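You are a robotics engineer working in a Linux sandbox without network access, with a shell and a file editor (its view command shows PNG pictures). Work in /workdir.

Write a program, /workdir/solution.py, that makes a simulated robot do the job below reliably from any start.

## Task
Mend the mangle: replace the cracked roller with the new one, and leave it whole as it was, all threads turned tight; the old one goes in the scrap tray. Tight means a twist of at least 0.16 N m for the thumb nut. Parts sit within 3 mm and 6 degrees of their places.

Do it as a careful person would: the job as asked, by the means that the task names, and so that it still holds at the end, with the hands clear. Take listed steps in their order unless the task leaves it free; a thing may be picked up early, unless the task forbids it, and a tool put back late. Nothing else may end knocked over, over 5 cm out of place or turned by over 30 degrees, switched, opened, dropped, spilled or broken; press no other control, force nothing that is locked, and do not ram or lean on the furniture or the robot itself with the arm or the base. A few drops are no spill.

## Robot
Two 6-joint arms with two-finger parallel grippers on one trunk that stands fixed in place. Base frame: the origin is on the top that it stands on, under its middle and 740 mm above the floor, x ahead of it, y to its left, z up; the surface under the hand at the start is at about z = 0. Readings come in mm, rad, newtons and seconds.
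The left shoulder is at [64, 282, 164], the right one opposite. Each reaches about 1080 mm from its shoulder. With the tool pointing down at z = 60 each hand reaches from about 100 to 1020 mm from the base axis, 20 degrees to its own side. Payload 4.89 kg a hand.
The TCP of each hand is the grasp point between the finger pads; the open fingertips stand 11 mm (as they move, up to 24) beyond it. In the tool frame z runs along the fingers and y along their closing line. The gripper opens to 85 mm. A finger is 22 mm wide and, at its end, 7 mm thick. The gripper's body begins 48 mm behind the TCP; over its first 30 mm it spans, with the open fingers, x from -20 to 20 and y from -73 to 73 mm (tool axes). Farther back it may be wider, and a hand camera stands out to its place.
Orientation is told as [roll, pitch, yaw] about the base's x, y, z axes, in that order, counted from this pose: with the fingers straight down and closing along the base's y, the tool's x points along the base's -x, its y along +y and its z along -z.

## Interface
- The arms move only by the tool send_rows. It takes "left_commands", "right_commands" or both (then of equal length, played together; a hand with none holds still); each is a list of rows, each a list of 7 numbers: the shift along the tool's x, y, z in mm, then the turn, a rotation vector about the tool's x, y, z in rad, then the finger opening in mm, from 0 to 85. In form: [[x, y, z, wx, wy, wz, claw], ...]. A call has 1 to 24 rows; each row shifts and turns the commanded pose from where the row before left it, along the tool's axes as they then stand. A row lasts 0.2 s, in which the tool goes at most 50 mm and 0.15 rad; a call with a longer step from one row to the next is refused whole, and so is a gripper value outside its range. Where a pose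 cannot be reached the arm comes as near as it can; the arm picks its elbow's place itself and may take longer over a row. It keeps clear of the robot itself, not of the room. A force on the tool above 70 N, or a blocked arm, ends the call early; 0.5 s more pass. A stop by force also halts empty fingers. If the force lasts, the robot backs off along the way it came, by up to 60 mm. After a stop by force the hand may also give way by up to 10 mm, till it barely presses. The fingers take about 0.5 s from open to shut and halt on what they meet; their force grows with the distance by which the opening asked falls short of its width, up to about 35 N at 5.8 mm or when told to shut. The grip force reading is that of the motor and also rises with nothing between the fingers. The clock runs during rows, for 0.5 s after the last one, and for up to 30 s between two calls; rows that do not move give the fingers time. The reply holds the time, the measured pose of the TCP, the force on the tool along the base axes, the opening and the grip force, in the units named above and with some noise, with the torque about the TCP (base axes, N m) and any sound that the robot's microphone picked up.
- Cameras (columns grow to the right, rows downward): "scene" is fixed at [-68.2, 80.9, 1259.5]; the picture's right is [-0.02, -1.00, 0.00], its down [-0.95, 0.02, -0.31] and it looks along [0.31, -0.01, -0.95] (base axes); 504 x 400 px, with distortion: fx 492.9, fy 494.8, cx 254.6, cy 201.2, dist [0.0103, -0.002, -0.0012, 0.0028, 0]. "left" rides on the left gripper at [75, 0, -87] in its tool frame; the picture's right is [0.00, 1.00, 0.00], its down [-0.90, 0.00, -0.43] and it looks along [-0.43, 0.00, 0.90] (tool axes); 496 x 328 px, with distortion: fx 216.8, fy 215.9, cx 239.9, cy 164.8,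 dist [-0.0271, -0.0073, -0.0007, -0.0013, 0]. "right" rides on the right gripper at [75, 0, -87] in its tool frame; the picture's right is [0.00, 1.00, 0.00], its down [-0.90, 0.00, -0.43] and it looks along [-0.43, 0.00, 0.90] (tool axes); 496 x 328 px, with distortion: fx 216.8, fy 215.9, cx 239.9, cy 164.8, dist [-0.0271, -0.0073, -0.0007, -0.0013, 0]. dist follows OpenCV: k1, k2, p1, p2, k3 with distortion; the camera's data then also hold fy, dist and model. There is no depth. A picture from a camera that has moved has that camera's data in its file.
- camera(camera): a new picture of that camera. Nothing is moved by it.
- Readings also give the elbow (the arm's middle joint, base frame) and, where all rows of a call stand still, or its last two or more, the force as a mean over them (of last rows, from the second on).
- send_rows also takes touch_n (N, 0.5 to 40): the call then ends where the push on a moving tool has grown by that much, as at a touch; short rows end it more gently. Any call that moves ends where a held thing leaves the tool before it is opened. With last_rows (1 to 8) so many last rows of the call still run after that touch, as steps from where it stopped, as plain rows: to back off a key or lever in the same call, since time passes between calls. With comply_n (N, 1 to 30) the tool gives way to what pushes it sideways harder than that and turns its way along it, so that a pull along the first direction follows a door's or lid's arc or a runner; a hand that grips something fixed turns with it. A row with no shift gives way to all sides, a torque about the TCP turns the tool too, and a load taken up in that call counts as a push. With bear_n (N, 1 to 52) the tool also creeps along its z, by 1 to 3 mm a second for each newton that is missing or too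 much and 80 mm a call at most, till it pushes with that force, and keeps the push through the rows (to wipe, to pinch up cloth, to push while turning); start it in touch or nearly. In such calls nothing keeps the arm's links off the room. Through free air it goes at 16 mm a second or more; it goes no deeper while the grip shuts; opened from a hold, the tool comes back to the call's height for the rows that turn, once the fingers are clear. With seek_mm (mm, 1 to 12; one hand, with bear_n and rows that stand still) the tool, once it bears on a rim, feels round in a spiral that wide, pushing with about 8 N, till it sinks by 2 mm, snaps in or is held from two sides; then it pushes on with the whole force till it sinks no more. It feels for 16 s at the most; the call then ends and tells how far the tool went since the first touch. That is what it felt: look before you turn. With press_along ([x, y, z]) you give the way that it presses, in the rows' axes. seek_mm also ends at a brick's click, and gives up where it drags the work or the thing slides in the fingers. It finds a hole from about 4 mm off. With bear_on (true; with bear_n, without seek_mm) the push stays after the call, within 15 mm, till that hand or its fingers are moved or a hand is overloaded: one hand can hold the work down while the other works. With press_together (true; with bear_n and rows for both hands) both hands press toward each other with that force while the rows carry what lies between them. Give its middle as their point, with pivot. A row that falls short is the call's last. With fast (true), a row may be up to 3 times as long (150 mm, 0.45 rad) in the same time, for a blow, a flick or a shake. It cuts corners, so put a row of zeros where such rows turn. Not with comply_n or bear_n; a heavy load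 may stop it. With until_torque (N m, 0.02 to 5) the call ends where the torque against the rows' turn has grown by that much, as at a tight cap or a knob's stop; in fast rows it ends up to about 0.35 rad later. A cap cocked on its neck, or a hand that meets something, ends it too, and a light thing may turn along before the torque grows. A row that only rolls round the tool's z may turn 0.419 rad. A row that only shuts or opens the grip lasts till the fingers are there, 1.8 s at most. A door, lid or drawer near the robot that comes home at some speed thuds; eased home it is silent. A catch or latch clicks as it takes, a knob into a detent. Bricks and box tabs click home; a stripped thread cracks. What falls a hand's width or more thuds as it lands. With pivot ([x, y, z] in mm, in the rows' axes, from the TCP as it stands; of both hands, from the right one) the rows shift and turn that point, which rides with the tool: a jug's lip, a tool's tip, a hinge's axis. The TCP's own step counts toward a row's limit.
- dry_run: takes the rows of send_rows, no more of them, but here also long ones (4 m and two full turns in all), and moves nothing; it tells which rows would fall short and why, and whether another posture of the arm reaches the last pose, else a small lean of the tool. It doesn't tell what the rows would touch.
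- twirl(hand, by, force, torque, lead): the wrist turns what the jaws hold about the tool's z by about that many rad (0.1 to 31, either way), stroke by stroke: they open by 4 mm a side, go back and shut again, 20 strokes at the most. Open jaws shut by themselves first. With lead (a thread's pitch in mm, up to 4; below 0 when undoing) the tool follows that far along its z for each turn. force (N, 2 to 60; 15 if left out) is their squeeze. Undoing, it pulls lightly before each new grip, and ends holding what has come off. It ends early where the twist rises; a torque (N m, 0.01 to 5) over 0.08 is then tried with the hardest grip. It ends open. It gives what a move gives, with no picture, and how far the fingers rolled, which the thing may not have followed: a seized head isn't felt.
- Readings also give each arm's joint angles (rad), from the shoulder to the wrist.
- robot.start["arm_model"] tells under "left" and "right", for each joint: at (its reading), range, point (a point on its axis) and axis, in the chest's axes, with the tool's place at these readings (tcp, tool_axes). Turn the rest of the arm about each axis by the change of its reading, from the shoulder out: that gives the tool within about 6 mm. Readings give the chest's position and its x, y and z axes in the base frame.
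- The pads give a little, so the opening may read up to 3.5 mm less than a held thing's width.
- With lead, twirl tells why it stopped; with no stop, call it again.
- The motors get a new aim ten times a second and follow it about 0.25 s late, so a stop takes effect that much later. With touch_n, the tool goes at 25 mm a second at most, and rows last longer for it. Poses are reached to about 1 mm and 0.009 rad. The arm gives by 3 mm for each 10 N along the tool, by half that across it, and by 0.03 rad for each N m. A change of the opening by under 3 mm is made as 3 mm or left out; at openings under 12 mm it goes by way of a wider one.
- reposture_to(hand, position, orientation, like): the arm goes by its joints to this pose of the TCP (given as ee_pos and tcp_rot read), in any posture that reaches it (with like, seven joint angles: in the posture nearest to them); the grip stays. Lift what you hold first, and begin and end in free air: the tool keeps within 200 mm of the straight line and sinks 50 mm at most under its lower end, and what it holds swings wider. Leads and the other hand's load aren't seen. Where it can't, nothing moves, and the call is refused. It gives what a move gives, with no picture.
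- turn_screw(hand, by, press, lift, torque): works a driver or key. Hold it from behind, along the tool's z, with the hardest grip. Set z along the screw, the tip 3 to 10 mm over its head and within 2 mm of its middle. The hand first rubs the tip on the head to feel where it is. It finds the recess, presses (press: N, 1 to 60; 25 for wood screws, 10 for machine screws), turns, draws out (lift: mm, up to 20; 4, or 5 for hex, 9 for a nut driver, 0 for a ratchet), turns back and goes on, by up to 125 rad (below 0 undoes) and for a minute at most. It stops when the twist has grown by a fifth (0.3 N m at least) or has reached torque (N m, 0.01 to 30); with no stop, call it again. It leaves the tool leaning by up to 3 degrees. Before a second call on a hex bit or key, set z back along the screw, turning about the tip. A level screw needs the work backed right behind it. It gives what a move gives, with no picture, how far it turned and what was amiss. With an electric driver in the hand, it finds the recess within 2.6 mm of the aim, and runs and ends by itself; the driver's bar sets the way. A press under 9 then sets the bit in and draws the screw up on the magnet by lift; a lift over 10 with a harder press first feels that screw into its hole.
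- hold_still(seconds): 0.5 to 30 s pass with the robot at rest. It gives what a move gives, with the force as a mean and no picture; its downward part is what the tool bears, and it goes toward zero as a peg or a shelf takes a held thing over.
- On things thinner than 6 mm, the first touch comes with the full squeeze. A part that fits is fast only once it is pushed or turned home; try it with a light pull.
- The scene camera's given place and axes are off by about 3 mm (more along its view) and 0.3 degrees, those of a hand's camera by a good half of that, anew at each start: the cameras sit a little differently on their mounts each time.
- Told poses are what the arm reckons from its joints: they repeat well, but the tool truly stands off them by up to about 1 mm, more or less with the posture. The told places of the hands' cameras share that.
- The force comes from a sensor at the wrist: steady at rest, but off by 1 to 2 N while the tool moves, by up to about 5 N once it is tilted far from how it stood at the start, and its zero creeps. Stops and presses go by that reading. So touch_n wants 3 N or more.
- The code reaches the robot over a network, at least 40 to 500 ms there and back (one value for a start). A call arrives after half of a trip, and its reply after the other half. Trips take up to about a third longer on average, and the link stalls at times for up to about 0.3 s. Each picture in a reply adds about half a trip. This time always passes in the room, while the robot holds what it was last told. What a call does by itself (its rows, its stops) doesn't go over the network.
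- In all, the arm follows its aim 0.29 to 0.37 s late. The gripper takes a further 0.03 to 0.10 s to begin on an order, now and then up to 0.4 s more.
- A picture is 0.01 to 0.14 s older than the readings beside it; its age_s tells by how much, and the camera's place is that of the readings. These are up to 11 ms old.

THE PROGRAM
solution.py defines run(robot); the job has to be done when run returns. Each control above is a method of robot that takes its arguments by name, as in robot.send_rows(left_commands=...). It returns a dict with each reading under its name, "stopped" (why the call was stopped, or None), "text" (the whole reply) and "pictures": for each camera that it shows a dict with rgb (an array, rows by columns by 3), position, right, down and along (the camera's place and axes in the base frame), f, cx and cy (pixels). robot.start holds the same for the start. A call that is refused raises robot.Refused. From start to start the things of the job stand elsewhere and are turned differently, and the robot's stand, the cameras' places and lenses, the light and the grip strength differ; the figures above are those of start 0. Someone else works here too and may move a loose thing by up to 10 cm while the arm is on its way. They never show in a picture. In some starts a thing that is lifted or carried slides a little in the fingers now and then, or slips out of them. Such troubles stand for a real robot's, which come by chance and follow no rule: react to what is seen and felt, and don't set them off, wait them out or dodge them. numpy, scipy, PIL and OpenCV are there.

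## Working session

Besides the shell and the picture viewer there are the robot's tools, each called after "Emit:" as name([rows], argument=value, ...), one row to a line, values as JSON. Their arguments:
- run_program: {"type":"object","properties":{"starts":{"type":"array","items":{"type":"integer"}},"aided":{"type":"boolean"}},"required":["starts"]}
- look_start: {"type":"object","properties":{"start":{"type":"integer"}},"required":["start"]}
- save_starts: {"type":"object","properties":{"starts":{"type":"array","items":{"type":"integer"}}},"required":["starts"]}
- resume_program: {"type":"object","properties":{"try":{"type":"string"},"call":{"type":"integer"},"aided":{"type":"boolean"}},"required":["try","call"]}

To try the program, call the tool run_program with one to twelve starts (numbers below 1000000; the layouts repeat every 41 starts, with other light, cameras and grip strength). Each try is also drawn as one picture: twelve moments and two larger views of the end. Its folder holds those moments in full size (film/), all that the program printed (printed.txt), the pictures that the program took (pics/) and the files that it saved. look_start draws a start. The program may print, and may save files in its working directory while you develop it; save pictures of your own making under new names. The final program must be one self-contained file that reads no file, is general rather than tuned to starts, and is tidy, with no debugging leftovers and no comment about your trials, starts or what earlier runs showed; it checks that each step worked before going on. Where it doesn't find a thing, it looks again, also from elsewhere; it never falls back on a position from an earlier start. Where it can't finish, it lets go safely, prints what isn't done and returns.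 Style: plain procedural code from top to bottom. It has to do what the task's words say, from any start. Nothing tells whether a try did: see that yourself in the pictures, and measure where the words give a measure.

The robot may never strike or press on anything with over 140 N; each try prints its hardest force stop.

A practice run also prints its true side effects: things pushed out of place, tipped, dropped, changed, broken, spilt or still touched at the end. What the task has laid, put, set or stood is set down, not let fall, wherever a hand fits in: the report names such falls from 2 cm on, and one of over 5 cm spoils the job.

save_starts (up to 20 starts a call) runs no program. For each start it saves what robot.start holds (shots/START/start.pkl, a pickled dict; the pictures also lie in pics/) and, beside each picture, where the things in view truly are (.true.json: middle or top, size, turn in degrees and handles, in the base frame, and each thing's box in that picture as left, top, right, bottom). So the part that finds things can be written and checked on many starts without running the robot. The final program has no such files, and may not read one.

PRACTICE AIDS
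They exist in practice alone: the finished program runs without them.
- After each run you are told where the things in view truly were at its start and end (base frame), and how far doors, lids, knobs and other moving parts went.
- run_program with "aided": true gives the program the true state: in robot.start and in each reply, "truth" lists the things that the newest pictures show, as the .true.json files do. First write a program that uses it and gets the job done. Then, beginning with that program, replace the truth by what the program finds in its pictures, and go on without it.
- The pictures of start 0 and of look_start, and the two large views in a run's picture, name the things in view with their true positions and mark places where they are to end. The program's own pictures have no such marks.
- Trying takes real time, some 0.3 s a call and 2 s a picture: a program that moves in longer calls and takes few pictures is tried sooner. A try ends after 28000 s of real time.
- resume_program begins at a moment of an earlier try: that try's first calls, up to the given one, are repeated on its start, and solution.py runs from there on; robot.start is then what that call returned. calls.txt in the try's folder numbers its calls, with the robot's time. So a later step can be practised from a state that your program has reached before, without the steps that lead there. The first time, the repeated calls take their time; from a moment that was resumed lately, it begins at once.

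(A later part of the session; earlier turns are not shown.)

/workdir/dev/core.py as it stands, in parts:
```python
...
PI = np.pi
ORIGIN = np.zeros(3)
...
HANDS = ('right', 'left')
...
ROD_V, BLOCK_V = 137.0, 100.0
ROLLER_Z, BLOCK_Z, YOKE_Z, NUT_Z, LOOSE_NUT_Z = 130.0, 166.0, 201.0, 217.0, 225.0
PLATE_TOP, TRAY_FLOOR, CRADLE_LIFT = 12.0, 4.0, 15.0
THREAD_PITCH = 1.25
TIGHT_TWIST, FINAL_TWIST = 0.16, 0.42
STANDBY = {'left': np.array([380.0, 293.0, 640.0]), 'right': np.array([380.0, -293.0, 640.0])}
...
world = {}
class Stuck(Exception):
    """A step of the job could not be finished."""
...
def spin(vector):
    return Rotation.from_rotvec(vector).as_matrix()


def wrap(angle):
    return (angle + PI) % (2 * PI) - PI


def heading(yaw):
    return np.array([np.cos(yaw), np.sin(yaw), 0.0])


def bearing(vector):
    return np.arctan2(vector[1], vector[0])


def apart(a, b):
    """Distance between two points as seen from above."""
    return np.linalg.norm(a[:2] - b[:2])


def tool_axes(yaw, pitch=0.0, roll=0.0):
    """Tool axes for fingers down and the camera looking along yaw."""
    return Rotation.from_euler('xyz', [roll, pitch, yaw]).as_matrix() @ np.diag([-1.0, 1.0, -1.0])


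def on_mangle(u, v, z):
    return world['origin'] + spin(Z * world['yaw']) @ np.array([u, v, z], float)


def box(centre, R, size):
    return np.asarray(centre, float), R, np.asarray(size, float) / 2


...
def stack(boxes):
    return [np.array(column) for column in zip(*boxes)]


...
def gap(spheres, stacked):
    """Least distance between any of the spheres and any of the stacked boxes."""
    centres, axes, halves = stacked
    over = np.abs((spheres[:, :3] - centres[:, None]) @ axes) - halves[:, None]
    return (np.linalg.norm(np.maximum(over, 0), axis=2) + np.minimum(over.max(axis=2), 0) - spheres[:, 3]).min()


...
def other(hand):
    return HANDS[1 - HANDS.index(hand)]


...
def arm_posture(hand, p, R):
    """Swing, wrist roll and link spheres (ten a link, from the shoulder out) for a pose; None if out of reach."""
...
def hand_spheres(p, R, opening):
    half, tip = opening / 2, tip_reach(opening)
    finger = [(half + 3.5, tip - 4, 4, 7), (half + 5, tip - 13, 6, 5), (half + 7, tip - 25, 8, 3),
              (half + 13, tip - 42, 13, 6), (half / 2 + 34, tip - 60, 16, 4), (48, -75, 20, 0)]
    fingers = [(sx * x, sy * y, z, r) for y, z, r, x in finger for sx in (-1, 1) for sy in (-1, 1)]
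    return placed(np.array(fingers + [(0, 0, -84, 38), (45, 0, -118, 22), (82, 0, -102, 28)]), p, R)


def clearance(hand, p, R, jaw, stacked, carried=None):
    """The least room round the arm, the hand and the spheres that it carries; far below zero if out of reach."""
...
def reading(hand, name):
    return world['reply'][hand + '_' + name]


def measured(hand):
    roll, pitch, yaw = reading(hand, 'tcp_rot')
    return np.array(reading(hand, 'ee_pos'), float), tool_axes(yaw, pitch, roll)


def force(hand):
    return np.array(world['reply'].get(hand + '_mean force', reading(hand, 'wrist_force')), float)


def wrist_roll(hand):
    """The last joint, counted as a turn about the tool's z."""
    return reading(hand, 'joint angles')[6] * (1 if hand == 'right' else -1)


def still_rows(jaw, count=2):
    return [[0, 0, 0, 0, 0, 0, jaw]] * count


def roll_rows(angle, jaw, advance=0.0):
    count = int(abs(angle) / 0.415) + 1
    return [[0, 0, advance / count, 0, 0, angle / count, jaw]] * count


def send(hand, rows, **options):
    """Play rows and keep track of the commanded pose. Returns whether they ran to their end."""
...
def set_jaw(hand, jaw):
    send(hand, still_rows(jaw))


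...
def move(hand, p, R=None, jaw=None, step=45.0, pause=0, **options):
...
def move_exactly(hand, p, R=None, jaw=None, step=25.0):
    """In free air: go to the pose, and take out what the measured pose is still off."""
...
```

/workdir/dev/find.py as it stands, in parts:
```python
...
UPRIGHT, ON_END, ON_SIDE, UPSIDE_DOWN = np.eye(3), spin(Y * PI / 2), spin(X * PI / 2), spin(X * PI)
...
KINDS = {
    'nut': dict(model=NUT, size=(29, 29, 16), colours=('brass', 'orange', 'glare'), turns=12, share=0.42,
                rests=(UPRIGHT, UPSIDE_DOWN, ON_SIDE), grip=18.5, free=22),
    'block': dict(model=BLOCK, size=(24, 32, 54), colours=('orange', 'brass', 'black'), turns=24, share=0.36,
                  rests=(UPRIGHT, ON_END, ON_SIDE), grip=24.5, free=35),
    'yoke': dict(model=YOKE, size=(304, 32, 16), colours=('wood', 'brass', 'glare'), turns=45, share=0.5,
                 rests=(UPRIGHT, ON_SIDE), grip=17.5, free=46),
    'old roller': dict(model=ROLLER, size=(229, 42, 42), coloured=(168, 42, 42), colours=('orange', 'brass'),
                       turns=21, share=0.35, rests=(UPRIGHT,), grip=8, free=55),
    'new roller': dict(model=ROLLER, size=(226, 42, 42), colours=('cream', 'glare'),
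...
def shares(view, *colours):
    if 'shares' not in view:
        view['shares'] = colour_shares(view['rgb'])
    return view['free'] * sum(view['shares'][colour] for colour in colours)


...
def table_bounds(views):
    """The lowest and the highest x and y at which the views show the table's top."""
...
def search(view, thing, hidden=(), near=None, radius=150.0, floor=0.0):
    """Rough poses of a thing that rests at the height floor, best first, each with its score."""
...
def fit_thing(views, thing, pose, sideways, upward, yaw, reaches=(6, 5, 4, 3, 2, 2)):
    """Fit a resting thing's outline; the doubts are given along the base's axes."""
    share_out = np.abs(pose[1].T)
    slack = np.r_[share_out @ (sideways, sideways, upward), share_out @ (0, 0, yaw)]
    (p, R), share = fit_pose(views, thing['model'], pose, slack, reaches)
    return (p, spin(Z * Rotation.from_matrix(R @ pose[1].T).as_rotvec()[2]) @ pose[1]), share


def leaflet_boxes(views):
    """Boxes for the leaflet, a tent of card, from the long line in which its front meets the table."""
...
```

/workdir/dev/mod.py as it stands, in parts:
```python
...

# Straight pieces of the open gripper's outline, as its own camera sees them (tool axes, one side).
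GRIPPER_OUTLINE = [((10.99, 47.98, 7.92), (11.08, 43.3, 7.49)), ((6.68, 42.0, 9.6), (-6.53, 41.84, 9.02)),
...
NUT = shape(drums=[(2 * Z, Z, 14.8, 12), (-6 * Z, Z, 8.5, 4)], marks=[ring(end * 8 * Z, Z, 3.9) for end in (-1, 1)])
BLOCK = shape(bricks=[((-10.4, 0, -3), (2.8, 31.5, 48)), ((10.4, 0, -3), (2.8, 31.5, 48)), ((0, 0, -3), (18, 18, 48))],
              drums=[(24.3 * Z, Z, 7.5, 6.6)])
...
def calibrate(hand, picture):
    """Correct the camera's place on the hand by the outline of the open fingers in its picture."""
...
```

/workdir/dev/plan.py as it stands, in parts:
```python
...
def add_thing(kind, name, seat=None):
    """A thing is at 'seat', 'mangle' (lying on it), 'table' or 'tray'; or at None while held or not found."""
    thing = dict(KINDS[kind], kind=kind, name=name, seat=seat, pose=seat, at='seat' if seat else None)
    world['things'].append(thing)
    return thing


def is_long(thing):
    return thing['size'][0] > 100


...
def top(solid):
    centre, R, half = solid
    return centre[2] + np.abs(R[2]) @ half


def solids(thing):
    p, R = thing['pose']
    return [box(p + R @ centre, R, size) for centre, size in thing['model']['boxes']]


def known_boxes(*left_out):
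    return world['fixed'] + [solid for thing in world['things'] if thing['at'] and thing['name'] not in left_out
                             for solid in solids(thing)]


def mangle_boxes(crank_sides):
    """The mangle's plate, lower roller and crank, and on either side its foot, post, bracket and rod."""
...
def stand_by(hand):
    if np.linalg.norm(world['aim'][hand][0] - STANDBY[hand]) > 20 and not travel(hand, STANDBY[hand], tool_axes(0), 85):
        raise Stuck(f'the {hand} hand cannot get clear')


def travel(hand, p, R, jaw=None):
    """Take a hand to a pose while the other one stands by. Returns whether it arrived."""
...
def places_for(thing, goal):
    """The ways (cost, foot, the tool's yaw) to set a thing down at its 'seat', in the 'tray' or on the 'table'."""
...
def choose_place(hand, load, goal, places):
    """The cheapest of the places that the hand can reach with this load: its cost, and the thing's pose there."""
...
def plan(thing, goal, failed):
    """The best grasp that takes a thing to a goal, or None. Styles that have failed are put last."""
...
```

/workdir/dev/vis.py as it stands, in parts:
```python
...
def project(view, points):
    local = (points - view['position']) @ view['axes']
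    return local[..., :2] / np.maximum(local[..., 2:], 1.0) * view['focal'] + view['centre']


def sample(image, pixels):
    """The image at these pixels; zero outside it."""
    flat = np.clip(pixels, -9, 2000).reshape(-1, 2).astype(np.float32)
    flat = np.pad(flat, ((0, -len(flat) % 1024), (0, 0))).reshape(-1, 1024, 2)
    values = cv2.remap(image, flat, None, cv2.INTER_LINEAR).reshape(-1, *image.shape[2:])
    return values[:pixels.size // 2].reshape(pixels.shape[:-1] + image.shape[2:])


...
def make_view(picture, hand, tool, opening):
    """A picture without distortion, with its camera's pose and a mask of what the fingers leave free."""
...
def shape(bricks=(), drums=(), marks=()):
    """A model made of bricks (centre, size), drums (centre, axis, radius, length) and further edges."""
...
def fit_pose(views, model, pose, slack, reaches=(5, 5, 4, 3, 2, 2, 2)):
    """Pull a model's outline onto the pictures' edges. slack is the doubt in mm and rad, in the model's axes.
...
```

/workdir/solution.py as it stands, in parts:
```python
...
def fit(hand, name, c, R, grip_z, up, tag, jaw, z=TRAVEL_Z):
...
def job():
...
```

```bash
cd /workdir/dev
cat > look.py <<'E'


# ---------------------------------------------------------------- looking for things

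def look(hand):
    picture = world['robot'].camera(camera=hand)['pictures'][hand]
    return make_view(picture, hand, measured(hand), reading(hand, 'opening'))


def tour(near):
    """Views from all over the table, beginning near a point."""
    stops = sorted(itertools.product((230, 430, 600), (-640, -320, 0, 320, 640)), key=lambda stop: apart(near, stop))
    for turned, (x, y) in itertools.product((False, True), stops):
        p, R = np.array([x, y, 400.0]), tool_axes(-np.copysign(PI / 2, y) * turned)
        for hand in HANDS[::-1] if y > 0 else HANDS:
            if clearance(hand, p, R, 85, stack(known_boxes())) > 20 and travel(hand, p, R, 85):
                yield look(hand)
                break


def hiding(thing, floor=0.0):
    """Boxes for what could be taken for the thing, or stand in front of it."""
    boxes = known_boxes(thing['name'], 'the scrap tray', 'the cradle' if thing['kind'] == 'new roller' else '')
    return [(centre, R, half + 1.5) for centre, R, half in boxes if top((centre, R, half)) > floor + PLATE_TOP]


def make_out(thing, views, least, **where):
    """The pose at which a large thing's colour shows best. While it shows too little, more views are taken."""
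    hidden = hiding(thing, where.get('floor', 0))
    found = [entry for view in views for entry in search(view, thing, hidden, **where)]
    more = tour(world['origin'])
    while not any(score > least for score, _ in found):
        view = next(more, None)
        if view is None:
            raise Stuck(f"{thing['name']} is not to be found")
        views.append(view)
        found = search(view, thing, hidden, **where)
    return max(found, key=lambda entry: entry[0])[1]


def look_down_on(p, yaw, lowest_height=190):
    """A close view of a point, from where the hand has room and as little as may be stands in the way."""
    stacked = stack(known_boxes())
    screens = stack([solid for solid in known_boxes() if top(solid) > p[2] + 45] + world['fixed'][:1])
    options = []
    for hand, eighths, height, back in itertools.product(HANDS, range(8), (0, 70, 150), (0, 70, 140)):
        turn = yaw + eighths * PI / 4
        q, R = p + (lowest_height + height) * Z - back * heading(turn), tool_axes(turn)
        ray = np.c_[np.linspace(p + 12 * Z, q + R @ world['mount'][hand][0], 16), np.linspace(16, 4, 16)]
        cost = height / 30 + back / 30 + (0, 1.5, 0.7, 1.5)[eighths % 4] - min(gap(ray[1:], screens), 5)
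        cost += abs(wrap(turn - bearing(-world['aim'][hand][1][:, 0]))) / 5 + 2 * (hand != world['main'])
        options.append((cost, hand, q, R))
    for _, hand, q, R in sorted(options, key=lambda option: option[0]):
        if clearance(hand, q, R, 85, stacked) > 15 and travel(hand, q, R, 85):
            return look(hand)
    return None


def ledges():
    """Boxes on which a small thing may come to lie: the mangle's plate, the tray's floor and the yoke."""
    p, R = world['tray']['pose']
    return [world['fixed'][0], box(np.r_[p[:2], 0], R, (272, 107, 2 * TRAY_FLOOR))] + [
        solids(thing)[0] for thing in world['things'] if thing['kind'] == 'yoke' and thing['at'] == 'seat']


def floor_under(p):
    return max([0] + [top((centre, R, half)) for centre, R, half in ledges()
                      if (np.abs((p - centre) @ R) < half)[:2].all() and top((centre, R, half)) < p[2] + 10])


def sight(view, thing, near):
    """The pose near a point at which the thing's colours and outline fit a close view best, or None."""
    floors = [0] + [top(ledge) for ledge in ledges()
                    if not is_long(thing) and gap(np.array([[*near[:2], top(ledge), 0]]), stack([ledge])) < 100]
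    best, best_merit = None, 0.0
    for floor in floors:
        for score, pose in search(view, thing, hiding(thing, floor), near, 150, floor)[:7]:
            if score > 0.4:
                pose, share = fit_thing([view], thing, pose, 6, 6 if is_long(thing) else 0, 0.3)
                merit = share + 0.2 * score - apart(pose[0], near) / 2000
                if share > thing['share'] and merit > best_merit and (is_long(thing) or floor_under(pose[0]) == floor):
                    best, best_merit = pose, merit
    return best


def examine(thing, near):
    """Look closely for a thing near a point, until it is seen at rest right under the hand."""
    before = thing['pose'][1]
    aim, yaw = np.r_[near[:2], 10], bearing(before[:, 0])
    for _ in range(4):
        view = look_down_on(aim, yaw)
        pose = view and sight(view, thing, aim)
        if not pose:
            return False
        p, R = pose
        if apart(p, aim) < 15:
            break
        aim, yaw = p, bearing(R[:, 0]) if is_long(thing) else yaw
    if R[2, 2] > 0.7 and R[:, 0] @ before[:, 0] < 0:
        R = spin(Z * PI) @ R
    thing.update(pose=(p, R), view=view, at='table' if p[2] < 60 else 'mangle')
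    return True


def find(thing):
    """Find a loose thing: where it was last, else anywhere on the table."""
    last = thing['pose'][0]
    thing['at'] = None
    if examine(thing, last):
        return
    seen = []
    for view in tour(last):
        for score, (p, _) in search(view, thing, hiding(thing))[:4]:
            if score > 0.45 and sum(apart(p, q) < 25 for q in seen) < 2:
                seen.append(p)
                if examine(thing, p):
                    return
    raise Stuck(f"{thing['name']} is not to be found")


def find_tray():
    tray = world['tray']
    view = look_down_on(tray['pose'][0], bearing(tray['pose'][1][:, 1]), 300)
    tray['pose'] = make_out(tray, [view] if view else [], 0.5)


def find_rod(p):
    """Where a seated nut's middle is, measured from right above it."""
    hand, R = world['main'], tool_axes(world['yaw'])
    for attempt in range(5):
        if not travel(hand, p + (43.5 + 20 * (attempt == 2)) * Z, R, 46):
            break
        view = look(hand)
        (q, _), share = max((fit_pose([view], NUT_DISC, (p + (dx, dy, 0), UPRIGHT), np.array([4, 4, 0, 0, 0, 0]))
                             for dx, dy in itertools.product((-8, -4, 0, 4, 8), repeat=2)), key=lambda fit: fit[1])
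        if share > 0.28:
            if apart(p, q) < 1.5:
                return q
            p = q
    raise Stuck('a thumb nut is not to be seen on the mangle')


def place_mangle(first, second, crank_sides):
    """Set the mangle's frame from its two rods, with u pointing away from the robot."""
    world['origin'] = (first + second) / 2 * (1, 1, 0)
    world['yaw'] = bearing(second - first) % PI - PI / 2
    world['fixed'] = mangle_boxes(crank_sides) + world['room']


def survey():
    """Find the table, the mangle and what stands round it. Returns the mangle's parts by name."""
    views = []
    for hand in HANDS:
        if not travel(hand, STANDBY[hand] * (0.8, 0.9, 0.75), tool_axes(0), 85):
            raise Stuck('the table cannot be surveyed')
        picture = world['robot'].camera(camera=hand)['pictures'][hand]
        calibrate(hand, picture)
        views.append(make_view(picture, hand, measured(hand), 85))
    world['table'] = table_bounds(views)
    world['room'].append(box((world['table'][1, 0] + 50, 0, 500), UPRIGHT, (100, 3000, 1000)))
    p = make_out(dict(KINDS['plate'], kind='plate', name='the mangle'), views, 0.3)[0]
    yoke = dict(KINDS['yoke'], kind='yoke', name='the yoke', rests=(UPRIGHT,))
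    p, R = make_out(yoke, views, 0.6, near=p, radius=70, floor=YOKE_Z - 8)
    place_mangle(p - ROD_V * R[:, 0], p + ROD_V * R[:, 0], (-1, 1))
    world['main'] = max(HANDS, key=lambda hand: min(clearance(hand, on_mangle(0, v, 260), tool_axes(0), 46, stack(
        world['room'])) for v in (-ROD_V, 0, ROD_V)).clip(None, 25) - (hand == 'left'))
    view = look_down_on(p, world['yaw'], 210)
    if view:
        views.append(view)
        p, R = make_out(yoke, [view], 0.6, near=p, radius=50, floor=YOKE_Z - 8)
        p, R = fit_thing([view], yoke, (p, R), 6, 0, 0.05)[0]
    handles = [sum(sample(shares(view, 'wood', 'brass'), project(view, on_mangle(0, side * v, 48)))
                   for view in views for v in range(185, 225, 5)) for side in (-1, 1)]
    crank_sides = (-1,) if handles[0] > handles[1] else (1,)
    world['room'] += leaflet_boxes(views)
    place_mangle(p - ROD_V * R[:, 0], p + ROD_V * R[:, 0], crank_sides)
    rods = [find_rod(on_mangle(0, side * ROD_V, NUT_Z)) for side in (-1, 1)]
    if abs(apart(*rods) - 2 * ROD_V) > 3:
        raise Stuck('the thumb nuts do not stand as on this mangle')
    place_mangle(*rods, crank_sides)

    across, along = spin(Z * world['yaw']), spin(Z * (world['yaw'] + PI / 2))
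    for side, word, rod in zip((-1, 1), ('right', 'left'), rods):
        add_thing('nut', f'the {word} nut', (np.r_[rod[:2], LOOSE_NUT_Z], across))
        add_thing('block', f'the {word} block', (on_mangle(0, side * BLOCK_V, BLOCK_Z), along * (side, side, 1)))
    add_thing('yoke', 'the yoke', (on_mangle(0, 0, YOKE_Z), along))
    old = add_thing('old roller', 'the cracked roller', (on_mangle(0, 0, ROLLER_Z), along))
    world['tray'], new = add_thing('tray', 'the scrap tray'), add_thing('new roller', 'the new roller')
    for thing in (world['tray'], new):
        thing.update(pose=make_out(thing, views, 0.62), at='table')
    new['seat'] = old['seat']
    cradle = add_thing('cradle', 'the cradle')
    for score, pose in sorted((entry for view in views for entry in search(view, cradle, hiding(cradle))),
                              key=lambda entry: entry[0]):
        if score > 0.7:
            cradle.update(pose=pose, at='table')
    return {thing['name']: thing for thing in world['things']}
E
cat > job.py <<'E'


# ---------------------------------------------------------------- taking and setting down

def take(grasp):
    """Grip a thing and lift it into the open. Returns whether it is held."""
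    thing, hand, p, R = grasp['thing'], grasp['hand'], grasp['p'], grasp['R']
    slanted = R[2, 2] > -0.99
    if not (travel(hand, p - (110 if slanted else 45) * R[:, 2], R, grasp['jaw']) and move_exactly(hand, p - 45 * R[:, 2])):
        return False
    if thing['at'] != 'seat':
        view = look(hand)
        pose = fit_thing([view, thing['view']], thing, thing['pose'], 3, 3 * is_long(thing), 0.1, (5, 4, 3, 2, 2))[0]
        pose, share = fit_thing([view], thing, pose, 0.5, 0, 0.01, (2, 2))
        if share < 0.2:
            return False
        turned = np.eye(3) if thing['kind'] == 'nut' else pose[1] @ thing['pose'][1].T
        p, R = pose[0] + turned @ (p - thing['pose'][0]), turned @ R
        thing['pose'] = pose
        move_exactly(hand, p - 45 * R[:, 2], R)
    above = p - 45 * R[:, 2]
    if not move(hand, p, step=5, touch_n=7):
        if np.linalg.norm(measured(hand)[0] - p) > 4:
            move(hand, above, step=15)
            return False
        move(hand, measured(hand)[0] + 3 * Z)
    set_jaw(hand, 0)
    if abs(reading(hand, 'opening') + 0.7 - grasp['width']) < 3.5:
        p, R = measured(hand)
        was_at, thing['at'] = thing['at'], None
        world['load'] = dict(grasp, offset=grasp['offset'] + (grasp['p'][2] - p[2]) * R[2] * (was_at == 'seat'))
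        start = world['aim'][hand][0]
        if all(move(hand, start + shift, step=5, touch_n=25) for shift in grasp['way']):
            return True
        move(hand, start, step=5, touch_n=8)
        world['load'], thing['at'] = None, was_at
    set_jaw(hand, grasp['jaw'])
    move(hand, above, step=15)
    return False


def check_hold(hand):
    """Measure how the thing sits between the fingers now."""
    load = world['load']
    thing, (p, R), view = load['thing'], measured(hand), look(hand)
    slack = np.array([0, 0.3, 4, 0, 0.05, 0.01] if is_long(thing) else [2, 0.3, 4, 0, 0.005, 0.005])
    (q, Q), share = max((fit_pose([view], thing['model'], (p + R @ load['offset'] - slide * Z, R @ load['turn']), slack)
                         for slide in (0, -5, 5, 10, 15)), key=lambda fit: fit[1])
    if share > 0.3:
        load['offset'] = (q - p) @ R - thing['bias']
        if is_long(thing):
            load['turn'] = R.T @ Q


def held_centre(hand):
    p, R = measured(hand)
    return p + R @ world['load']['offset']


def fit_in(hand, centre, R):
    """Lower the held thing into its seat. Returns whether it has come down all the way."""
    load = world['load']
    for attempt, (du, dv) in enumerate([(0, 0), (0, 0), (1, 0), (-1, 0), (0, 1), (0, -1)]):
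        check_hold(hand)
        tool = R @ load['turn'].T
        p = centre + 1.2 * (du * R[:, 1] + dv * R[:, 0]) - tool @ load['offset']
        above = p + load['thing']['free'] * Z
        move_exactly(hand, above, tool)
        touched = not move(hand, p - 6 * Z, step=5, touch_n=8 + 2 * attempt)
        if touched and 2.5 < held_centre(hand)[2] - centre[2] < 14:
            check_hold(hand)
        if touched and held_centre(hand)[2] - centre[2] > 2.5:
            send(hand, still_rows(0), bear_n=10, seek_mm=4)
        if touched and abs(held_centre(hand)[2] - centre[2]) < 3:
            return True
        move(hand, world['aim'][hand][0] * (1, 1, 0) + above * Z, step=10)
    return False


def lay_down(hand, centre, R):
    """Lower the held thing until it is borne. Returns whether that was at the height expected."""
    load = world['load']
    p = centre - R @ load['level'].T @ load['offset']
    touched = not move(hand, p - 8 * Z, step=4, touch_n=5)
    if touched and measured(hand)[0][2] - p[2] < 18:
        return True
    world['blocked'].append(box(centre, R, load['thing']['size']))
    move(hand, p + 60 * Z, step=15)
    return False


def release(hand, at):
    load, world['load'] = world['load'], None
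    p, R = measured(hand)
    thing = load['thing']
    thing.update(at=at, pose=thing['seat'] if at == 'seat' else (p + R @ load['offset'], R @ load['level']))
    set_jaw(hand, load['jaw'])
    move(hand, p - 45 * R[:, 2], step=15)


def put(hand, goal):
    """Set the held thing down at its goal or, failing that, on the table."""
    load = world['load']
    thing = load['thing']
    for goal in (goal, 'table', 'table', 'table'):
        place = choose_place(hand, load, goal, places_for(thing, goal))
        if place:
            centre, R = place[1]
            tool = R @ load['level'].T
            hover = thing['free'] + 12 if goal == 'seat' else 40
            if not travel(hand, centre - tool @ load['offset'] + hover * Z, tool):
                world['blocked'].append(box(centre, R, thing['size']))
            elif (fit_in if goal == 'seat' else lay_down)(hand, centre, R):
                release(hand, goal)
                return
    raise Stuck(f"there is no place for {thing['name']}")


def note_drop():
    """Let what has slipped out come to rest, and note where to look for it."""
    load, world['load'] = world['load'], None
    thing, hand = load['thing'], load['hand']
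    p, R = measured(hand)
    centre = p + R @ load['offset']
    if apart(centre, thing['seat'][0]) < 8 and centre[2] > thing['seat'][0][2] - 10:
        thing.update(at='seat', pose=thing['seat'])
    else:
        thing.update(at=None, pose=(centre, R @ load['level']))
    world['robot'].hold_still(seconds=4)
    set_jaw(hand, load['jaw'])
    move(hand, p - 30 * R[:, 2], step=15)


def lies_in_tray(roller):
    find_tray()
    find(roller)
    (p, R), (centre, axes) = roller['pose'], world['tray']['pose']
    ends = (np.array([p - 110 * R[:, 0], p + 110 * R[:, 0]]) - centre) @ axes
    return p[2] < 35 and (np.abs(ends[:, :2]) < (140, 50)).all()


def bring(thing, goal):
    """Take a thing from wherever it is to its 'seat', the 'tray' or a free place on the 'table'."""
    failed = []
    for _ in range(12):
        if goal == 'tray':
            find_tray()
        if thing['at'] != 'seat':
            find(thing)
        if thing['at'] == goal == 'table':
            return
        grasp = plan(thing, goal, failed) or plan(thing, 'table', failed)
        if grasp is None:
            raise Stuck(f"{thing['name']} lies where it cannot be taken")
        try:
            if take(grasp):
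                failed = []
                put(grasp['hand'], grasp['goal'])
                if thing['at'] == goal and (goal != 'tray' or lies_in_tray(thing)):
                    return
            else:
                failed.append(grasp)
                if len(failed) > 1:
                    thing['at'] = None
        except Dropped:
            note_drop()
    raise Stuck(f"{thing['name']} could not be brought to the {goal}")


# ---------------------------------------------------------------- the threads

def go_to_nut(nut, height):
    """Put the open fingers round a nut on its rod."""
    hand, p = world['main'], np.r_[nut['seat'][0][:2], height + nut['grip']]
    if not (travel(hand, p + 25 * Z, tool_axes(world['yaw']), 46) and move(hand, p, step=5, touch_n=7)):
        raise Stuck(f"{nut['name']} cannot be reached")
    return hand


def regrip(hand, nut, roll, height):
    """Open, roll the wrist to this angle, and grip the nut again squarely on its rod."""
    send(hand, still_rows(40, 1) + roll_rows(roll - wrist_roll(hand), 40) + still_rows(40))
    world['aim'][hand] = measured(hand)
    move_exactly(hand, np.r_[nut['seat'][0][:2], height + nut['grip']], tool_axes(bearing(-measured(hand)[1][:, 0])))
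    idle = force(hand)
    set_jaw(hand, 0)
    if not 24 < reading(hand, 'opening') < 33:
        raise Stuck(f"{nut['name']} is not on its rod")
    return idle


def leave_nut(hand):
    send(hand, still_rows(46) + roll_rows(np.clip(wrist_roll(hand), -2.5, 2.5) - wrist_roll(hand), 46))
    move(hand, world['aim'][hand][0] + 25 * Z, step=15)


def unscrew(nut):
    """Turn a nut back, stroke by stroke, until it follows a light pull."""
    hand, height, stroke = go_to_nut(nut, NUT_Z), NUT_Z, 5.8
    rise = stroke / (2 * PI) * THREAD_PITCH
    for _ in range(14):
        idle = regrip(hand, nut, stroke / 2, height)
        send(hand, roll_rows(-stroke, 0, -rise) + [[0, 0, -2.5, 0, 0, 0, 0]] + still_rows(0, 3))
        free = idle[2] - force(hand)[2] < 2.5
        send(hand, [[0, 0, 2.5, 0, 0, 0, 0]])
        height = min(height + rise, LOOSE_NUT_Z)
        if free and height > LOOSE_NUT_Z - 2:
            leave_nut(hand)
            return
    raise Stuck(f"{nut['name']} does not come off its thread")


def twist_home(hand, nut):
    """Turn a seated nut on in small steps until it stands fast. Returns the greatest twist that it bore."""
    if wrist_roll(hand) > 1.4:
        regrip(hand, nut, wrist_roll(hand) - PI, NUT_Z)
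    send(hand, roll_rows(-0.02, 0) + still_rows(0))
    idle, greatest = reading(hand, 'ft_torque')[2], 0.0
    for _ in range(60):
        send(hand, roll_rows(0.025, 0) + still_rows(0, 1))
        greatest = max(greatest, reading(hand, 'ft_torque')[2] - max(idle, 0))
        if greatest > FINAL_TWIST:
            break
    return greatest


def tighten(nut):
    """Run a loose nut down its thread and turn it tight. Returns the twist reached."""
    hand, height, stroke = go_to_nut(nut, LOOSE_NUT_Z), LOOSE_NUT_Z, 1.75 * PI
    fall = stroke / (2 * PI) * THREAD_PITCH
    for count in range(16):
        regrip(hand, nut, -2.9, height)
        rows = [[0, 0, 1.0 * (count == 0), 0, 0, 0, 0]] + roll_rows(stroke, 0, fall)
        if not send(hand, rows, until_torque=0.15):
            twist = twist_home(hand, nut)
            if twist > 1.5 * TIGHT_TWIST:
                leave_nut(hand)
                return twist
        height = max(height - fall, NUT_Z)
    raise Stuck(f"{nut['name']} does not turn tight")


# ---------------------------------------------------------------- the job

def let_go():
    """Set down what is held, as gently as can be, and take the hands away."""
    hand = world['load'] and world['load']['hand']
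    try:
        if hand:
            put(hand, 'table')
    except Stuck:
        move(hand, world['aim'][hand][0] * (1, 1, 0), step=5, touch_n=5)
        release(hand, 'table')
    for hand in HANDS:
        if world['aim'][hand][0][2] < 300:
            move(hand, world['aim'][hand][0] + 40 * Z, jaw=max(world['jaw'][hand], 46), step=10)
            move(hand, np.r_[world['aim'][hand][0][:2], 400])


def begin(robot):
    world.update(robot=robot, reply=robot.start, main=HANDS[0], load=None, things=[], blocked=[], origin=300 * X)
    world['aim'] = {hand: measured(hand) for hand in HANDS}
    world['jaw'] = {hand: 85 for hand in HANDS}
    world['mount'] = {hand: CAMERA_MOUNT for hand in HANDS}
    world['shoulder'] = {hand: np.add(robot.start['chest position'], robot.start['arm_model'][hand]['point'][0])
                         for hand in HANDS}
    world['feet'] = np.array([(*world['shoulder'][hand][:2], z, 78) for hand in HANDS for z in (0, 50, 100, 160)])
    world['resting'] = {hand: arm_posture(hand, STANDBY[hand], tool_axes(0))[2] for hand in HANDS}
    for hand in HANDS:
        world['resting'][hand] = np.vstack([world['resting'][hand], hand_spheres(STANDBY[hand], tool_axes(0), 85)])
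    world['fixed'] = world['room'] = [box((-40, 40, 650), UPRIGHT, (110, 130, 1300))]


def run(robot):
    begin(robot)
    nuts, blocks = ['the right nut', 'the left nut'], ['the right block', 'the left block']
    steps = [step for nut in nuts for step in ((nut, 'unscrewed'), (nut, 'table'))]
    steps += [(name, 'table') for name in ['the yoke'] + blocks] + [('the cracked roller', 'tray')]
    steps += [(name, 'seat') for name in ['the new roller'] + blocks + ['the yoke']]
    steps += [step for nut in nuts for step in ((nut, 'seat'), (nut, 'tightened'))]
    try:
        for hand in sorted(HANDS, key=lambda hand: -abs(world['aim'][hand][0][1])):
            move(hand, STANDBY[hand], tool_axes(0), 85)
        things = survey()
        while steps:
            name, goal = steps[0]
            if goal == 'unscrewed':
                unscrew(things[name])
            elif goal == 'tightened':
                print(f'{name} is tight at {tighten(things[name]):.2f} N m')
            else:
                bring(things[name], goal)
            steps.pop(0)
        for hand in HANDS:
            stand_by(hand)
        print('The mangle is mended.')
    except (Stuck, robot.Refused) as trouble:
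        print(f'Stopped: {trouble}. Not done: ' + ', '.join(f'{name} ({goal})' for name, goal in steps))
        try:
            let_go()
        except (Stuck, Dropped, robot.Refused) as trouble:
            print(f'The hands could not be cleared: {trouble}')
E
python3 - <<'E'
s=open('/workdir/dev/mod.py').read()
s=s.replace("BLOCK = shape(","NUT_DISC = shape(drums=NUT['drums'][:1])\nBLOCK = shape(")
s=s.replace("# Straight pieces of the open","CAMERA_MOUNT = np.array([75.0, 0.0, -87.0]), Rotation.from_euler('xyz', [-25.49, 0, 90], degrees=True).as_matrix()\n\n# Straight pieces of the open")
open('/workdir/dev/mod.py','w').write(s)
s=open('/workdir/dev/find.py').read()
s=s.replace("grip=18.5, free=22)","grip=18.5, free=22, bias=(0.6, 0, -0.5))").replace("grip=24.5, free=35)","grip=24.5, free=35, bias=(1.0, 0, 0.3))").replace("grip=17.5, free=46)","grip=17.5, free=46, bias=(0, 0, 1.8))").replace("grip=8, free=55)","grip=8, free=55, bias=ORIGIN)")
open('/workdir/dev/find.py','w').write(s)
E
cat > dbg.py <<'E'


# ======== debugging wrappers (never in the final file)
import pickle, time, traceback, functools
np.set_printoptions(suppress=True, linewidth=200, precision=1)
DBG = {'n': 0, 'truth': None, 'last': {}}
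say = print
TRUE_NAME = {'nut': 'thumb nut', 'block': 'bearing block', 'yoke': 'yoke bar', 'old roller': 'cracked roller', 'new roller': 'new roller', 'tray': 'scrap tray', 'cradle': 'roller cradle'}


def log(*a):
    with open('log.txt', 'a') as f: say(f"{world['reply']['t']:.0f}", *a, file=f)


def print(*a):
    log(*a); say(*a)


def state(hand):
    r = world['reply']; h = hand
    return f"{h[0]} {r[h+'_ee_pos']} {r[h+'_tcp_rot']} F{force(h).round(1).tolist()} T{r[h+'_ft_torque']} op {r[h+'_opening']} " + ' '.join(l for l in r['text'].split('\n') if 'heard' in l)


class Spy:
    def __init__(s, robot): s.r = robot
    def __getattr__(s, n): return getattr(s.r, n)
    def camera(s, camera):
        r = s.r.camera(camera=camera); DBG['n'] += 1; DBG['truth'] = r.get('truth')
        tag = '-'.join(f.name for f in traceback.extract_stack()[-6:-1] if f.name not in ('look', 'inner', 'look_down_on', '_look'))[-40:]
        pickle.dump((dict(r['pictures'][camera]), r.get('truth'), {k: v for k, v in world['reply'].items() if k not in ('pictures', 'truth', 'text', 'arm_model')}), open(f"p{DBG['n']:03d}_{tag.split('-')[-1].replace('_', '')}_{camera}.pkl", 'wb'))
        return r


def true_near(thing, p):
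    c = [t for t in DBG['truth'] or [] if t['name'] == TRUE_NAME.get(thing['kind'])]
    return min(c, key=lambda t: np.linalg.norm(np.array(t['centre']) - p)) if c else None


def versus(thing, pose):
    t = true_near(thing, pose[0])
    s = f"{pose[0]} yaw {np.degrees(bearing(pose[1][:, 0])):.1f} up {pose[1][2].round(1)}"
    return s + (f" | err {pose[0] - t['centre']} tyaw {t['yaw']} tilt {t['tilt']}" if t else ' | no truth')


def wrap_with(name, after=None, before=None):
    f = globals()[name]
    def inner(*a, **k):
        if before: before(*a, **k)
        t0 = time.process_time(); r = f(*a, **k); DBG['dt'] = time.process_time() - t0
        if after: after(r, *a, **k)
        return r
    globals()[name] = inner


def _send(r, hand, rows, **o):
    if not r or o.get('seek_mm') or 'heard' in world['reply']['text']:
        log('  STOP' if not r else '  note', o, (world['reply']['stopped'] or 'none')[:90], state(hand))
        if o.get('seek_mm') or not world['reply']['stopped'] and not r: log('   TEXT', world['reply']['text'].split('chest axes')[-1][60:500].replace('\n', ' / '))


def _plan(g, thing, goal, failed):
    if not g: log('plan', thing['name'], goal, 'NONE', f"{DBG['dt']:.1f}s"); return
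    e = Rotation.from_matrix(g['R'] @ np.diag([-1., 1, -1])).as_euler('xyz', degrees=True)
    log('plan', thing['name'], goal, g['hand'], g['p'], e, 'jaw', round(g['jaw']), 'off', g['offset'], 'way', [w.round().tolist() for w in g['way']], f"{DBG['dt']:.1f}s")


def _hold(r, hand):
    l = world['load']; p, R = measured(hand); t = true_near(l['thing'], p)
    log(f"  hold p{DBG['n']}", l['thing']['kind'], l['offset'], 'tilt', np.degrees(Rotation.from_matrix(l['level'].T @ l['turn']).as_rotvec()), 'err', (l['offset'] - (t['centre'] - p) @ R) if t else None)


wrap_with('send', _send)
wrap_with('plan', _plan)
wrap_with('check_hold', _hold)
wrap_with('sight', lambda r, view, thing, near: log(f"  sight p{DBG['n']}", thing['name'], near, '->', versus(thing, r) if r else f'None {true_near(thing, near)}', f"{DBG['dt']:.1f}s"))
wrap_with('make_out', lambda r, thing, *a, **k: log(f"  make_out p{DBG['n']}", thing['name'], versus(thing, r)))
wrap_with('find_rod', lambda r, p: log(f"  rod p{DBG['n']}", p, '->', r))
wrap_with('take', lambda r, g: log(f"  take p{DBG['n']}", r, versus(g['thing'], g['thing']['pose']) if g['thing']['pose'] is not g['thing']['seat'] else '', state(g['hand'])))
wrap_with('route', lambda r, hand, p, R, jaw: (r is None or len(r) > 2 or DBG['dt'] > 1.5) and log('  route', hand, world['aim'][hand][0], p, r and [q[0] for q in r], f"{DBG['dt']:.1f}s"))
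wrap_with('fit_in', lambda r, hand, c, R: log('  fit_in', r, held_centre(hand) - c))
wrap_with('lay_down', lambda r, hand, c, R: log('  lay_down', r, c, held_centre(hand) - c))
wrap_with('bring', before=lambda t, g: log('== bring', t['name'], g))
wrap_with('unscrew', lambda r, n: log('== unscrewed', n['name']))
wrap_with('regrip', lambda r, hand, nut, roll, h: log('  regrip', round(h, 1), r, state(hand)))
wrap_with('twist_home', lambda r, hand, nut: log('  twist', r, state(hand)))
wrap_with('note_drop', before=lambda: (log('DROPPED', world['load']['thing']['name'], state(world['load']['hand'])), say('DROPPED', world['load']['thing']['name'])))
wrap_with('survey', lambda r: log('survey', world['origin'], round(world['yaw'], 4), world['main'], 'table', world['table'].tolist(), 'crank', world['fixed'][3][0], 'room', [b[0] for b in world['room']], {n: t['pose'] and t['pose'][0] for n, t in r.items() if t['at'] != 'seat'}))
_run = run


def run(robot):
    try: _run(Spy(robot))
    except Exception:
        log(traceback.format_exc()); say(traceback.format_exc()[-900:])
E
cat > build.sh <<'E'
#!/bin/bash
cd /workdir/dev
if [ "$1" = final ]; then cat core.py vis.py mod.py find.py plan.py look.py job.py > ../solution.py
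else cat core.py vis.py mod.py find.py plan.py look.py job.py dbg.py $1 > ../solution.py; fi
python3 -c "import ast;ast.parse(open('/workdir/solution.py').read())" && wc -l ../solution.py
E
chmod +x build.sh; ./build.sh; cat /workdir/runs/016_start2/printed.txt | head -20; grep -h "heard" /workdir/runs/016*/log.txt | head -3
```

```text
1446 ../solution.py
190 r STOP stopped in row 12 (right hand): the held thing left the tool; the commanded pose is now the measured [392.2, -65.6, 276.8] [-0.005, -0.007, 2.183] F [-0.1, -0.3, -0.4] T [0.05, 0.01, -0.01] op 0.0 28.0 heard: thud
397 r STOP stopped in row 6 (right hand): the held thing left the tool; the commanded pose is now the measured  [373.0, 119.6, 296.9] [-0.003, 0.005, 1.569] F [0.3, 0.7, -0.9] T [-0.06, 0.07, 0.0] op 0.0 23.0 heard: thud
519 r STOP stopped in row 5 (right hand): the held thing left the tool; the commanded pose is now the measured  [375.1, -28.0, 274.6] [0.0, 0.007, 0.938] F [-0.5, -0.1, -0.3] T [-0.01, -0.07, -0.01] op 0.0 31.0 heard: thud
```

```bash
cd /workdir/dev
cat > mock.py <<'E'
# offline planning test with a kinematic stand-in for the robot
import sys,os,json,glob,pickle,time
exec(''.join(open(f'/workdir/dev/{n}.py').read() for n in 'core vis mod find plan look job'.split()))
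np.set_printoptions(suppress=True,linewidth=200,precision=0)
def layout(n):
    T={}
    for f in glob.glob(f'/workdir/shots/{n}/pics/*.true.json'):
        for t in json.load(open(f))['things']: T.setdefault(t['name'],t)
    return T
class Mock:
    class Refused(Exception): pass
    def __init__(s,n):
        s.start=pickle.load(open(f'/workdir/shots/{n}/start.pkl','rb')); world['reply']=s.start
        s.pose={h:measured(h) for h in HANDS}; s.jaw={h:85 for h in HANDS}; s.rows=0; s.width=30
    def hold_still(s,seconds): pass
    def send_rows(s,**k):
        stopped=None
        for h in HANDS:
            rows=k.get(h+'_commands')
            if not rows: continue
            p,R=s.pose[h]
            for r in rows:
                assert np.linalg.norm(r[:3])<=50 and (np.linalg.norm(r[3:6])<=0.15 or (abs(r[3])+abs(r[4])<1e-9 and abs(r[5])<0.419)),r
                p,R=p+R@r[:3],R@spin(r[3:6]); s.rows+=1
            if k.get('touch_n') and world['load'] and p[2]<s.pose[h][0][2]: stopped='touch'; p=p+6*Z
            s.pose[h]=p,R; s.jaw[h]=rows[-1][6]
        out=dict(stopped=stopped,text='',t=s.rows*0.2)
        for h in HANDS:
            p,R=s.pose[h]; out[h+'_ee_pos']=p; out[h+'_tcp_rot']=Rotation.from_matrix(R@np.diag([-1.,1,-1])).as_euler('xyz')
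            out[h+'_opening']=s.jaw[h] or s.width; out[h+'_wrist_force']=[0,0,0]
        return out
def tp(t): return np.array(t['centre'],float),spin(Z*np.radians(t['yaw']))
def survey():
    y=T['yoke bar']['centre']; o=np.array([round((y[0]+2)/50)*50-1.7,round(y[1]/50)*50,0.])
    world['table']=np.array([[-100,o[1]-795],[o[0]+452,o[1]+795]])
    world['room'].append(box((world['table'][1,0]+50,0,500),UPRIGHT,(100,3000,1000)))
    if 'mangle leaflet' in T:
        c,R=tp(T['mangle leaflet']); R=R@spin(Z*PI/2); foot=c*(1,1,0)-R@(96,0,0); width=430
        world['room']+=[box(foot+R@(70,0,131),R@spin(Y*0.46),(8,width,296)),box(foot+R@(162,0,133),R,(64,width,266)),box(foot+R@(115,0,40),R,(150,width,80))]
    rods=[o+(0,s*ROD_V,0) for s in(-1,1)]; place_mangle(*rods,(-1,))
    rooms={hand:min(clearance(hand,on_mangle(0,v,260),tool_axes(0),46,stack(world['room'])) for v in(-ROD_V,0,ROD_V)) for hand in HANDS}
    world['main']=max(HANDS,key=lambda h:min(rooms[h],25)-(h=='left'))
    LOG.append(f"o {o[:2]} {world['main']} {rooms['right']:.0f}/{rooms['left']:.0f}")
    across, along = spin(Z * world['yaw']), spin(Z * (world['yaw'] + PI / 2))
    for side, word, rod in zip((-1, 1), ('right', 'left'), rods):
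        add_thing('nut', f'the {word} nut', (np.r_[rod[:2], LOOSE_NUT_Z], across))
        add_thing('block', f'the {word} block', (on_mangle(0, side * BLOCK_V, BLOCK_Z), along * (side, side, 1)))
    add_thing('yoke', 'the yoke', (on_mangle(0, 0, YOKE_Z), along))
    old = add_thing('old roller', 'the cracked roller', (on_mangle(0, 0, ROLLER_Z), along))
    world['tray'], new = add_thing('tray', 'the scrap tray'), add_thing('new roller', 'the new roller')
    world['tray'].update(pose=(o+(20,-345,15),UPRIGHT),at='table'); new.update(pose=tp(T['new roller']),at='table',seat=old['seat'])
    cr=add_thing('cradle','the cradle'); cr.update(pose=tp(T['roller cradle']) if 'roller cradle' in T else (o+(10,330,13),UPRIGHT),at='table')
    return {t['name']:t for t in world['things']}
def look(h): return {'x':1}
def find(t):
    t['at']=None; assert look_down_on(np.r_[t['pose'][0][:2],10],bearing(t['pose'][1][:,0])),'no viewpoint'; t['at']='table'; t['view']=1
def find_tray(): assert look_down_on(world['tray']['pose'][0],bearing(world['tray']['pose'][1][:,1]),300),'no tray view'
def fit_thing(v,t,pose,*a): return pose,1
def check_hold(h): pass
def unscrew(n): go_to_nut(n,NUT_Z); move(world['main'],world['aim'][world['main']][0]+30*Z)
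def tighten(n): unscrew(n); return 0
def print(*a):
    if 'Stopped' in a[0] or 'could not' in a[0]: LOG.append('!!!! '+a[0][:100])
_plan,_route,_release=plan,route,release
def plan(t,goal,failed):
    t0=time.time(); g=_plan(t,goal,failed); dt=time.time()-t0
    if g:
        world['robot'].width=g['width']-0.7
        e=Rotation.from_matrix(g['R']@np.diag([-1.,1,-1])).as_euler('xyz',degrees=True)
        if t['kind']=='new roller' or failed or abs(e[:2]).max()>1 or dt>2 or VERB: LOG.append(f"[{t['name'][4:]}>{goal} {g['hand'][0]} e{e} off{g['offset']} j{g['jaw']:.0f} way{g['way'][-1]} {dt:.1f}s]")
    else: LOG.append(f"[{t['name'][4:]}>{goal} none {dt:.1f}s]")
    return g
def route(h,p,R,jaw):
    t0=time.time(); r=_route(h,p,R,jaw); dt=time.time()-t0
    if r is None or len(r)>2 or dt>2: LOG.append(f"(route {h[0]} {world['aim'][h][0]}>{p} {r and len(r)} {dt:.1f}s)")
    return r
def release(h,at):
    t=world['load']['thing']; _release(h,at)
    if at=='table': PARK.append(f"{t['kind'][0]}{t['pose'][0][:2]-world['origin'][:2]}{'|' if abs(t['pose'][1][0,0])>0.7 else '-'}")
VERB=os.environ.get('V')
import builtins
if __name__=='__main__':
  for n in map(int,sys.argv[1:]):
    T=layout(n); LOG=[]; PARK=[]; m=Mock(n); t0=time.time(); run(m)
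    builtins.print(n,*LOG,'park',*PARK,f'rows {m.rows} {time.time()-t0:.0f}s',flush=True)
E
export OMP_NUM_THREADS=1; (python3 mock.py 0 1 5 32 > m_a.txt 2>&1 &  python3 mock.py 39 33 16 11 > m_b.txt 2>&1; wait); cat m_a.txt m_b.txt
```

```text
0 o [298.  50.] right 88/88 [new roller>seat r e[   0.    0. -157.] off[0. 0. 8.] j58 way[ 0.  0. 45.] 0.0s] park n[ 142. -175.]| n[142.  95.]| y[262. -55.]- b[142. -55.]| b[352.  95.]| rows 1204 6s
1 o [ 348. -250.] right 88/-100 [new roller>seat l e[11.  0. -9.] off[-15.  -0.   8.] j58 way[ 0.  0. 45.] 0.1s] (route l [383.  17.  74.]>[ 348. -235.  205.] None 0.4s) [new roller>seat r e[ 0.  0. -0.] off[0. 0. 8.] j58 way[ 0.  0. 45.] 0.0s] park n[ 182. -145.]| n[-118.  155.]| y[ 302. -145.]- b[152. -25.]| b[122.  95.]| n[-28. 455.]| rows 1278 6s
5 o [248. 150.] right 29/88 [new roller>seat r e[23.  0. 96.] off[ 0. -2. 12.] j58 way[ 0.  0. 45.] 0.1s] park n[ 162. -145.]| n[252. -55.]| y[ 282. -295.]- b[342. -55.]| b[  72. -505.]| rows 1153 6s
32 o [198. 200.] right -2/-100 (route r [350.  25.  70.]>[198. 337. 260.] None 0.4s) !!!! Stopped: the left nut cannot be reached. Not done: the left nut (unscrewed), the left nut (table), t park n[ 152. -175.]| rows 111 1s
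39 o [298.   0.] right 88/71 (route r [ 320. -505.   95.]>[298. 100. 236.] 3 0.3s) [new roller>seat r e[-11.   0.   9.] off[-15.   0.   8.] j58 way[ 0. 40. 45.] 0.1s] park n[ 142. -175.]| n[172. -55.]| y[ 292. -205.]- b[  22. -505.]| b[ 232. -475.]| rows 1153 7s
33 o [248. 250.] right -25/-26 (route r [410. 105.  70.]>[248. 387. 260.] None 0.3s) !!!! Stopped: the left nut cannot be reached. Not done: the left nut (unscrewed), the left nut (table), t park n[ 162. -145.]| rows 111 1s
16 o [348.  50.] right 82/82 (route r [348.  50. 267.]>[230. 265.  66.] None 0.5s) (route r [348. 150. 228.]>[710. 145.  92.] None 0.4s) [new roller>seat r e[  0.   0. -74.] off[0. 0. 8.] j58 way[ 0.  0. 45.] 0.0s] park n[ 152. -175.]| n[152. -55.]| y[ 272. -175.]- b[-118. -205.]| b[362.   5.]| rows 1131 6s
11 o [348.  50.] right 82/82 [new roller>seat r e[23.  0.  9.] off[-15.  -2.  12.] j58 way[ 0.  0. 45.] 0.6s] park n[ 152. -175.]| n[152. 155.]| y[272.   5.]- b[152. -55.]| b[122.  65.]| rows 1150 6s
```

```bash
cd /workdir/dev
cat > t14.py <<'E'
import mock
from mock import *
import builtins; pr=builtins.print
mock.T=layout(33); mock.LOG=[]; mock.PARK=[]; m=Mock(33); begin(m); mock.survey()
names=['sh','up','elb','fore','w1','w2','w3']+['hand']*4
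def why(hand,p,R,jaw=46):
    arm=arm_posture(hand,np.array(p,float),R)[2]; tool=hand_spheres(np.array(p,float),R,jaw); a=np.vstack([arm,tool]); b=world['resting'][other(hand)]
    d=cdist(a[:,:3],b[:,:3])-a[:,3:]-b[:,3]; i,j=np.unravel_index(d.argmin(),d.shape); pr(hand,p,'other',round(d.min()),names[i//10],a[i],names[j//10],b[j])
for p in ([248,387,260],[248,387,400],[198,337,260],[248,350,240]):
    for yaw in (0,PI/2,-PI/2): why('right',p,tool_axes(yaw))
for p in ([348,-235,205],[348,-235,300],[348,-235,400]): why('left',p,tool_axes(PI/2))
pr(world['resting']['left'][::9].round())
E
python3 t14.py
```

```text
right [248, 387, 260] other 83 hand [166. 387. 362.  28.] up [ 45. 282. 352.  50.]
right [248, 387, 260] other 83 w1 [210. 295. 502.  46.] up [ 31. 281. 493.  50.]
right [248, 387, 260] other 83 w1 [210. 295. 502.  46.] up [ 31. 281. 493.  50.]Traceback (most recent call last):
  File "/workdir/dev/t14.py", line 10, in <module>
    for yaw in (0,PI/2,-PI/2): why('right',p,tool_axes(yaw))
                               ~~~^^^^^^^^^^^^^^^^^^^^^^^^^^
  File "/workdir/dev/t14.py", line 7, in why
    arm=arm_posture(hand,np.array(p,float),R)[2]; tool=hand_spheres(np.array(p,float),R,jaw); a=np.vstack([arm,tool]); b=world['resting'][other(hand)]
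        ~~~~~~~~~~~~~~~~~~~~~~~~~~~~~~~~~~~~~^^^
TypeError: 'NoneType' object is not subscriptable
```

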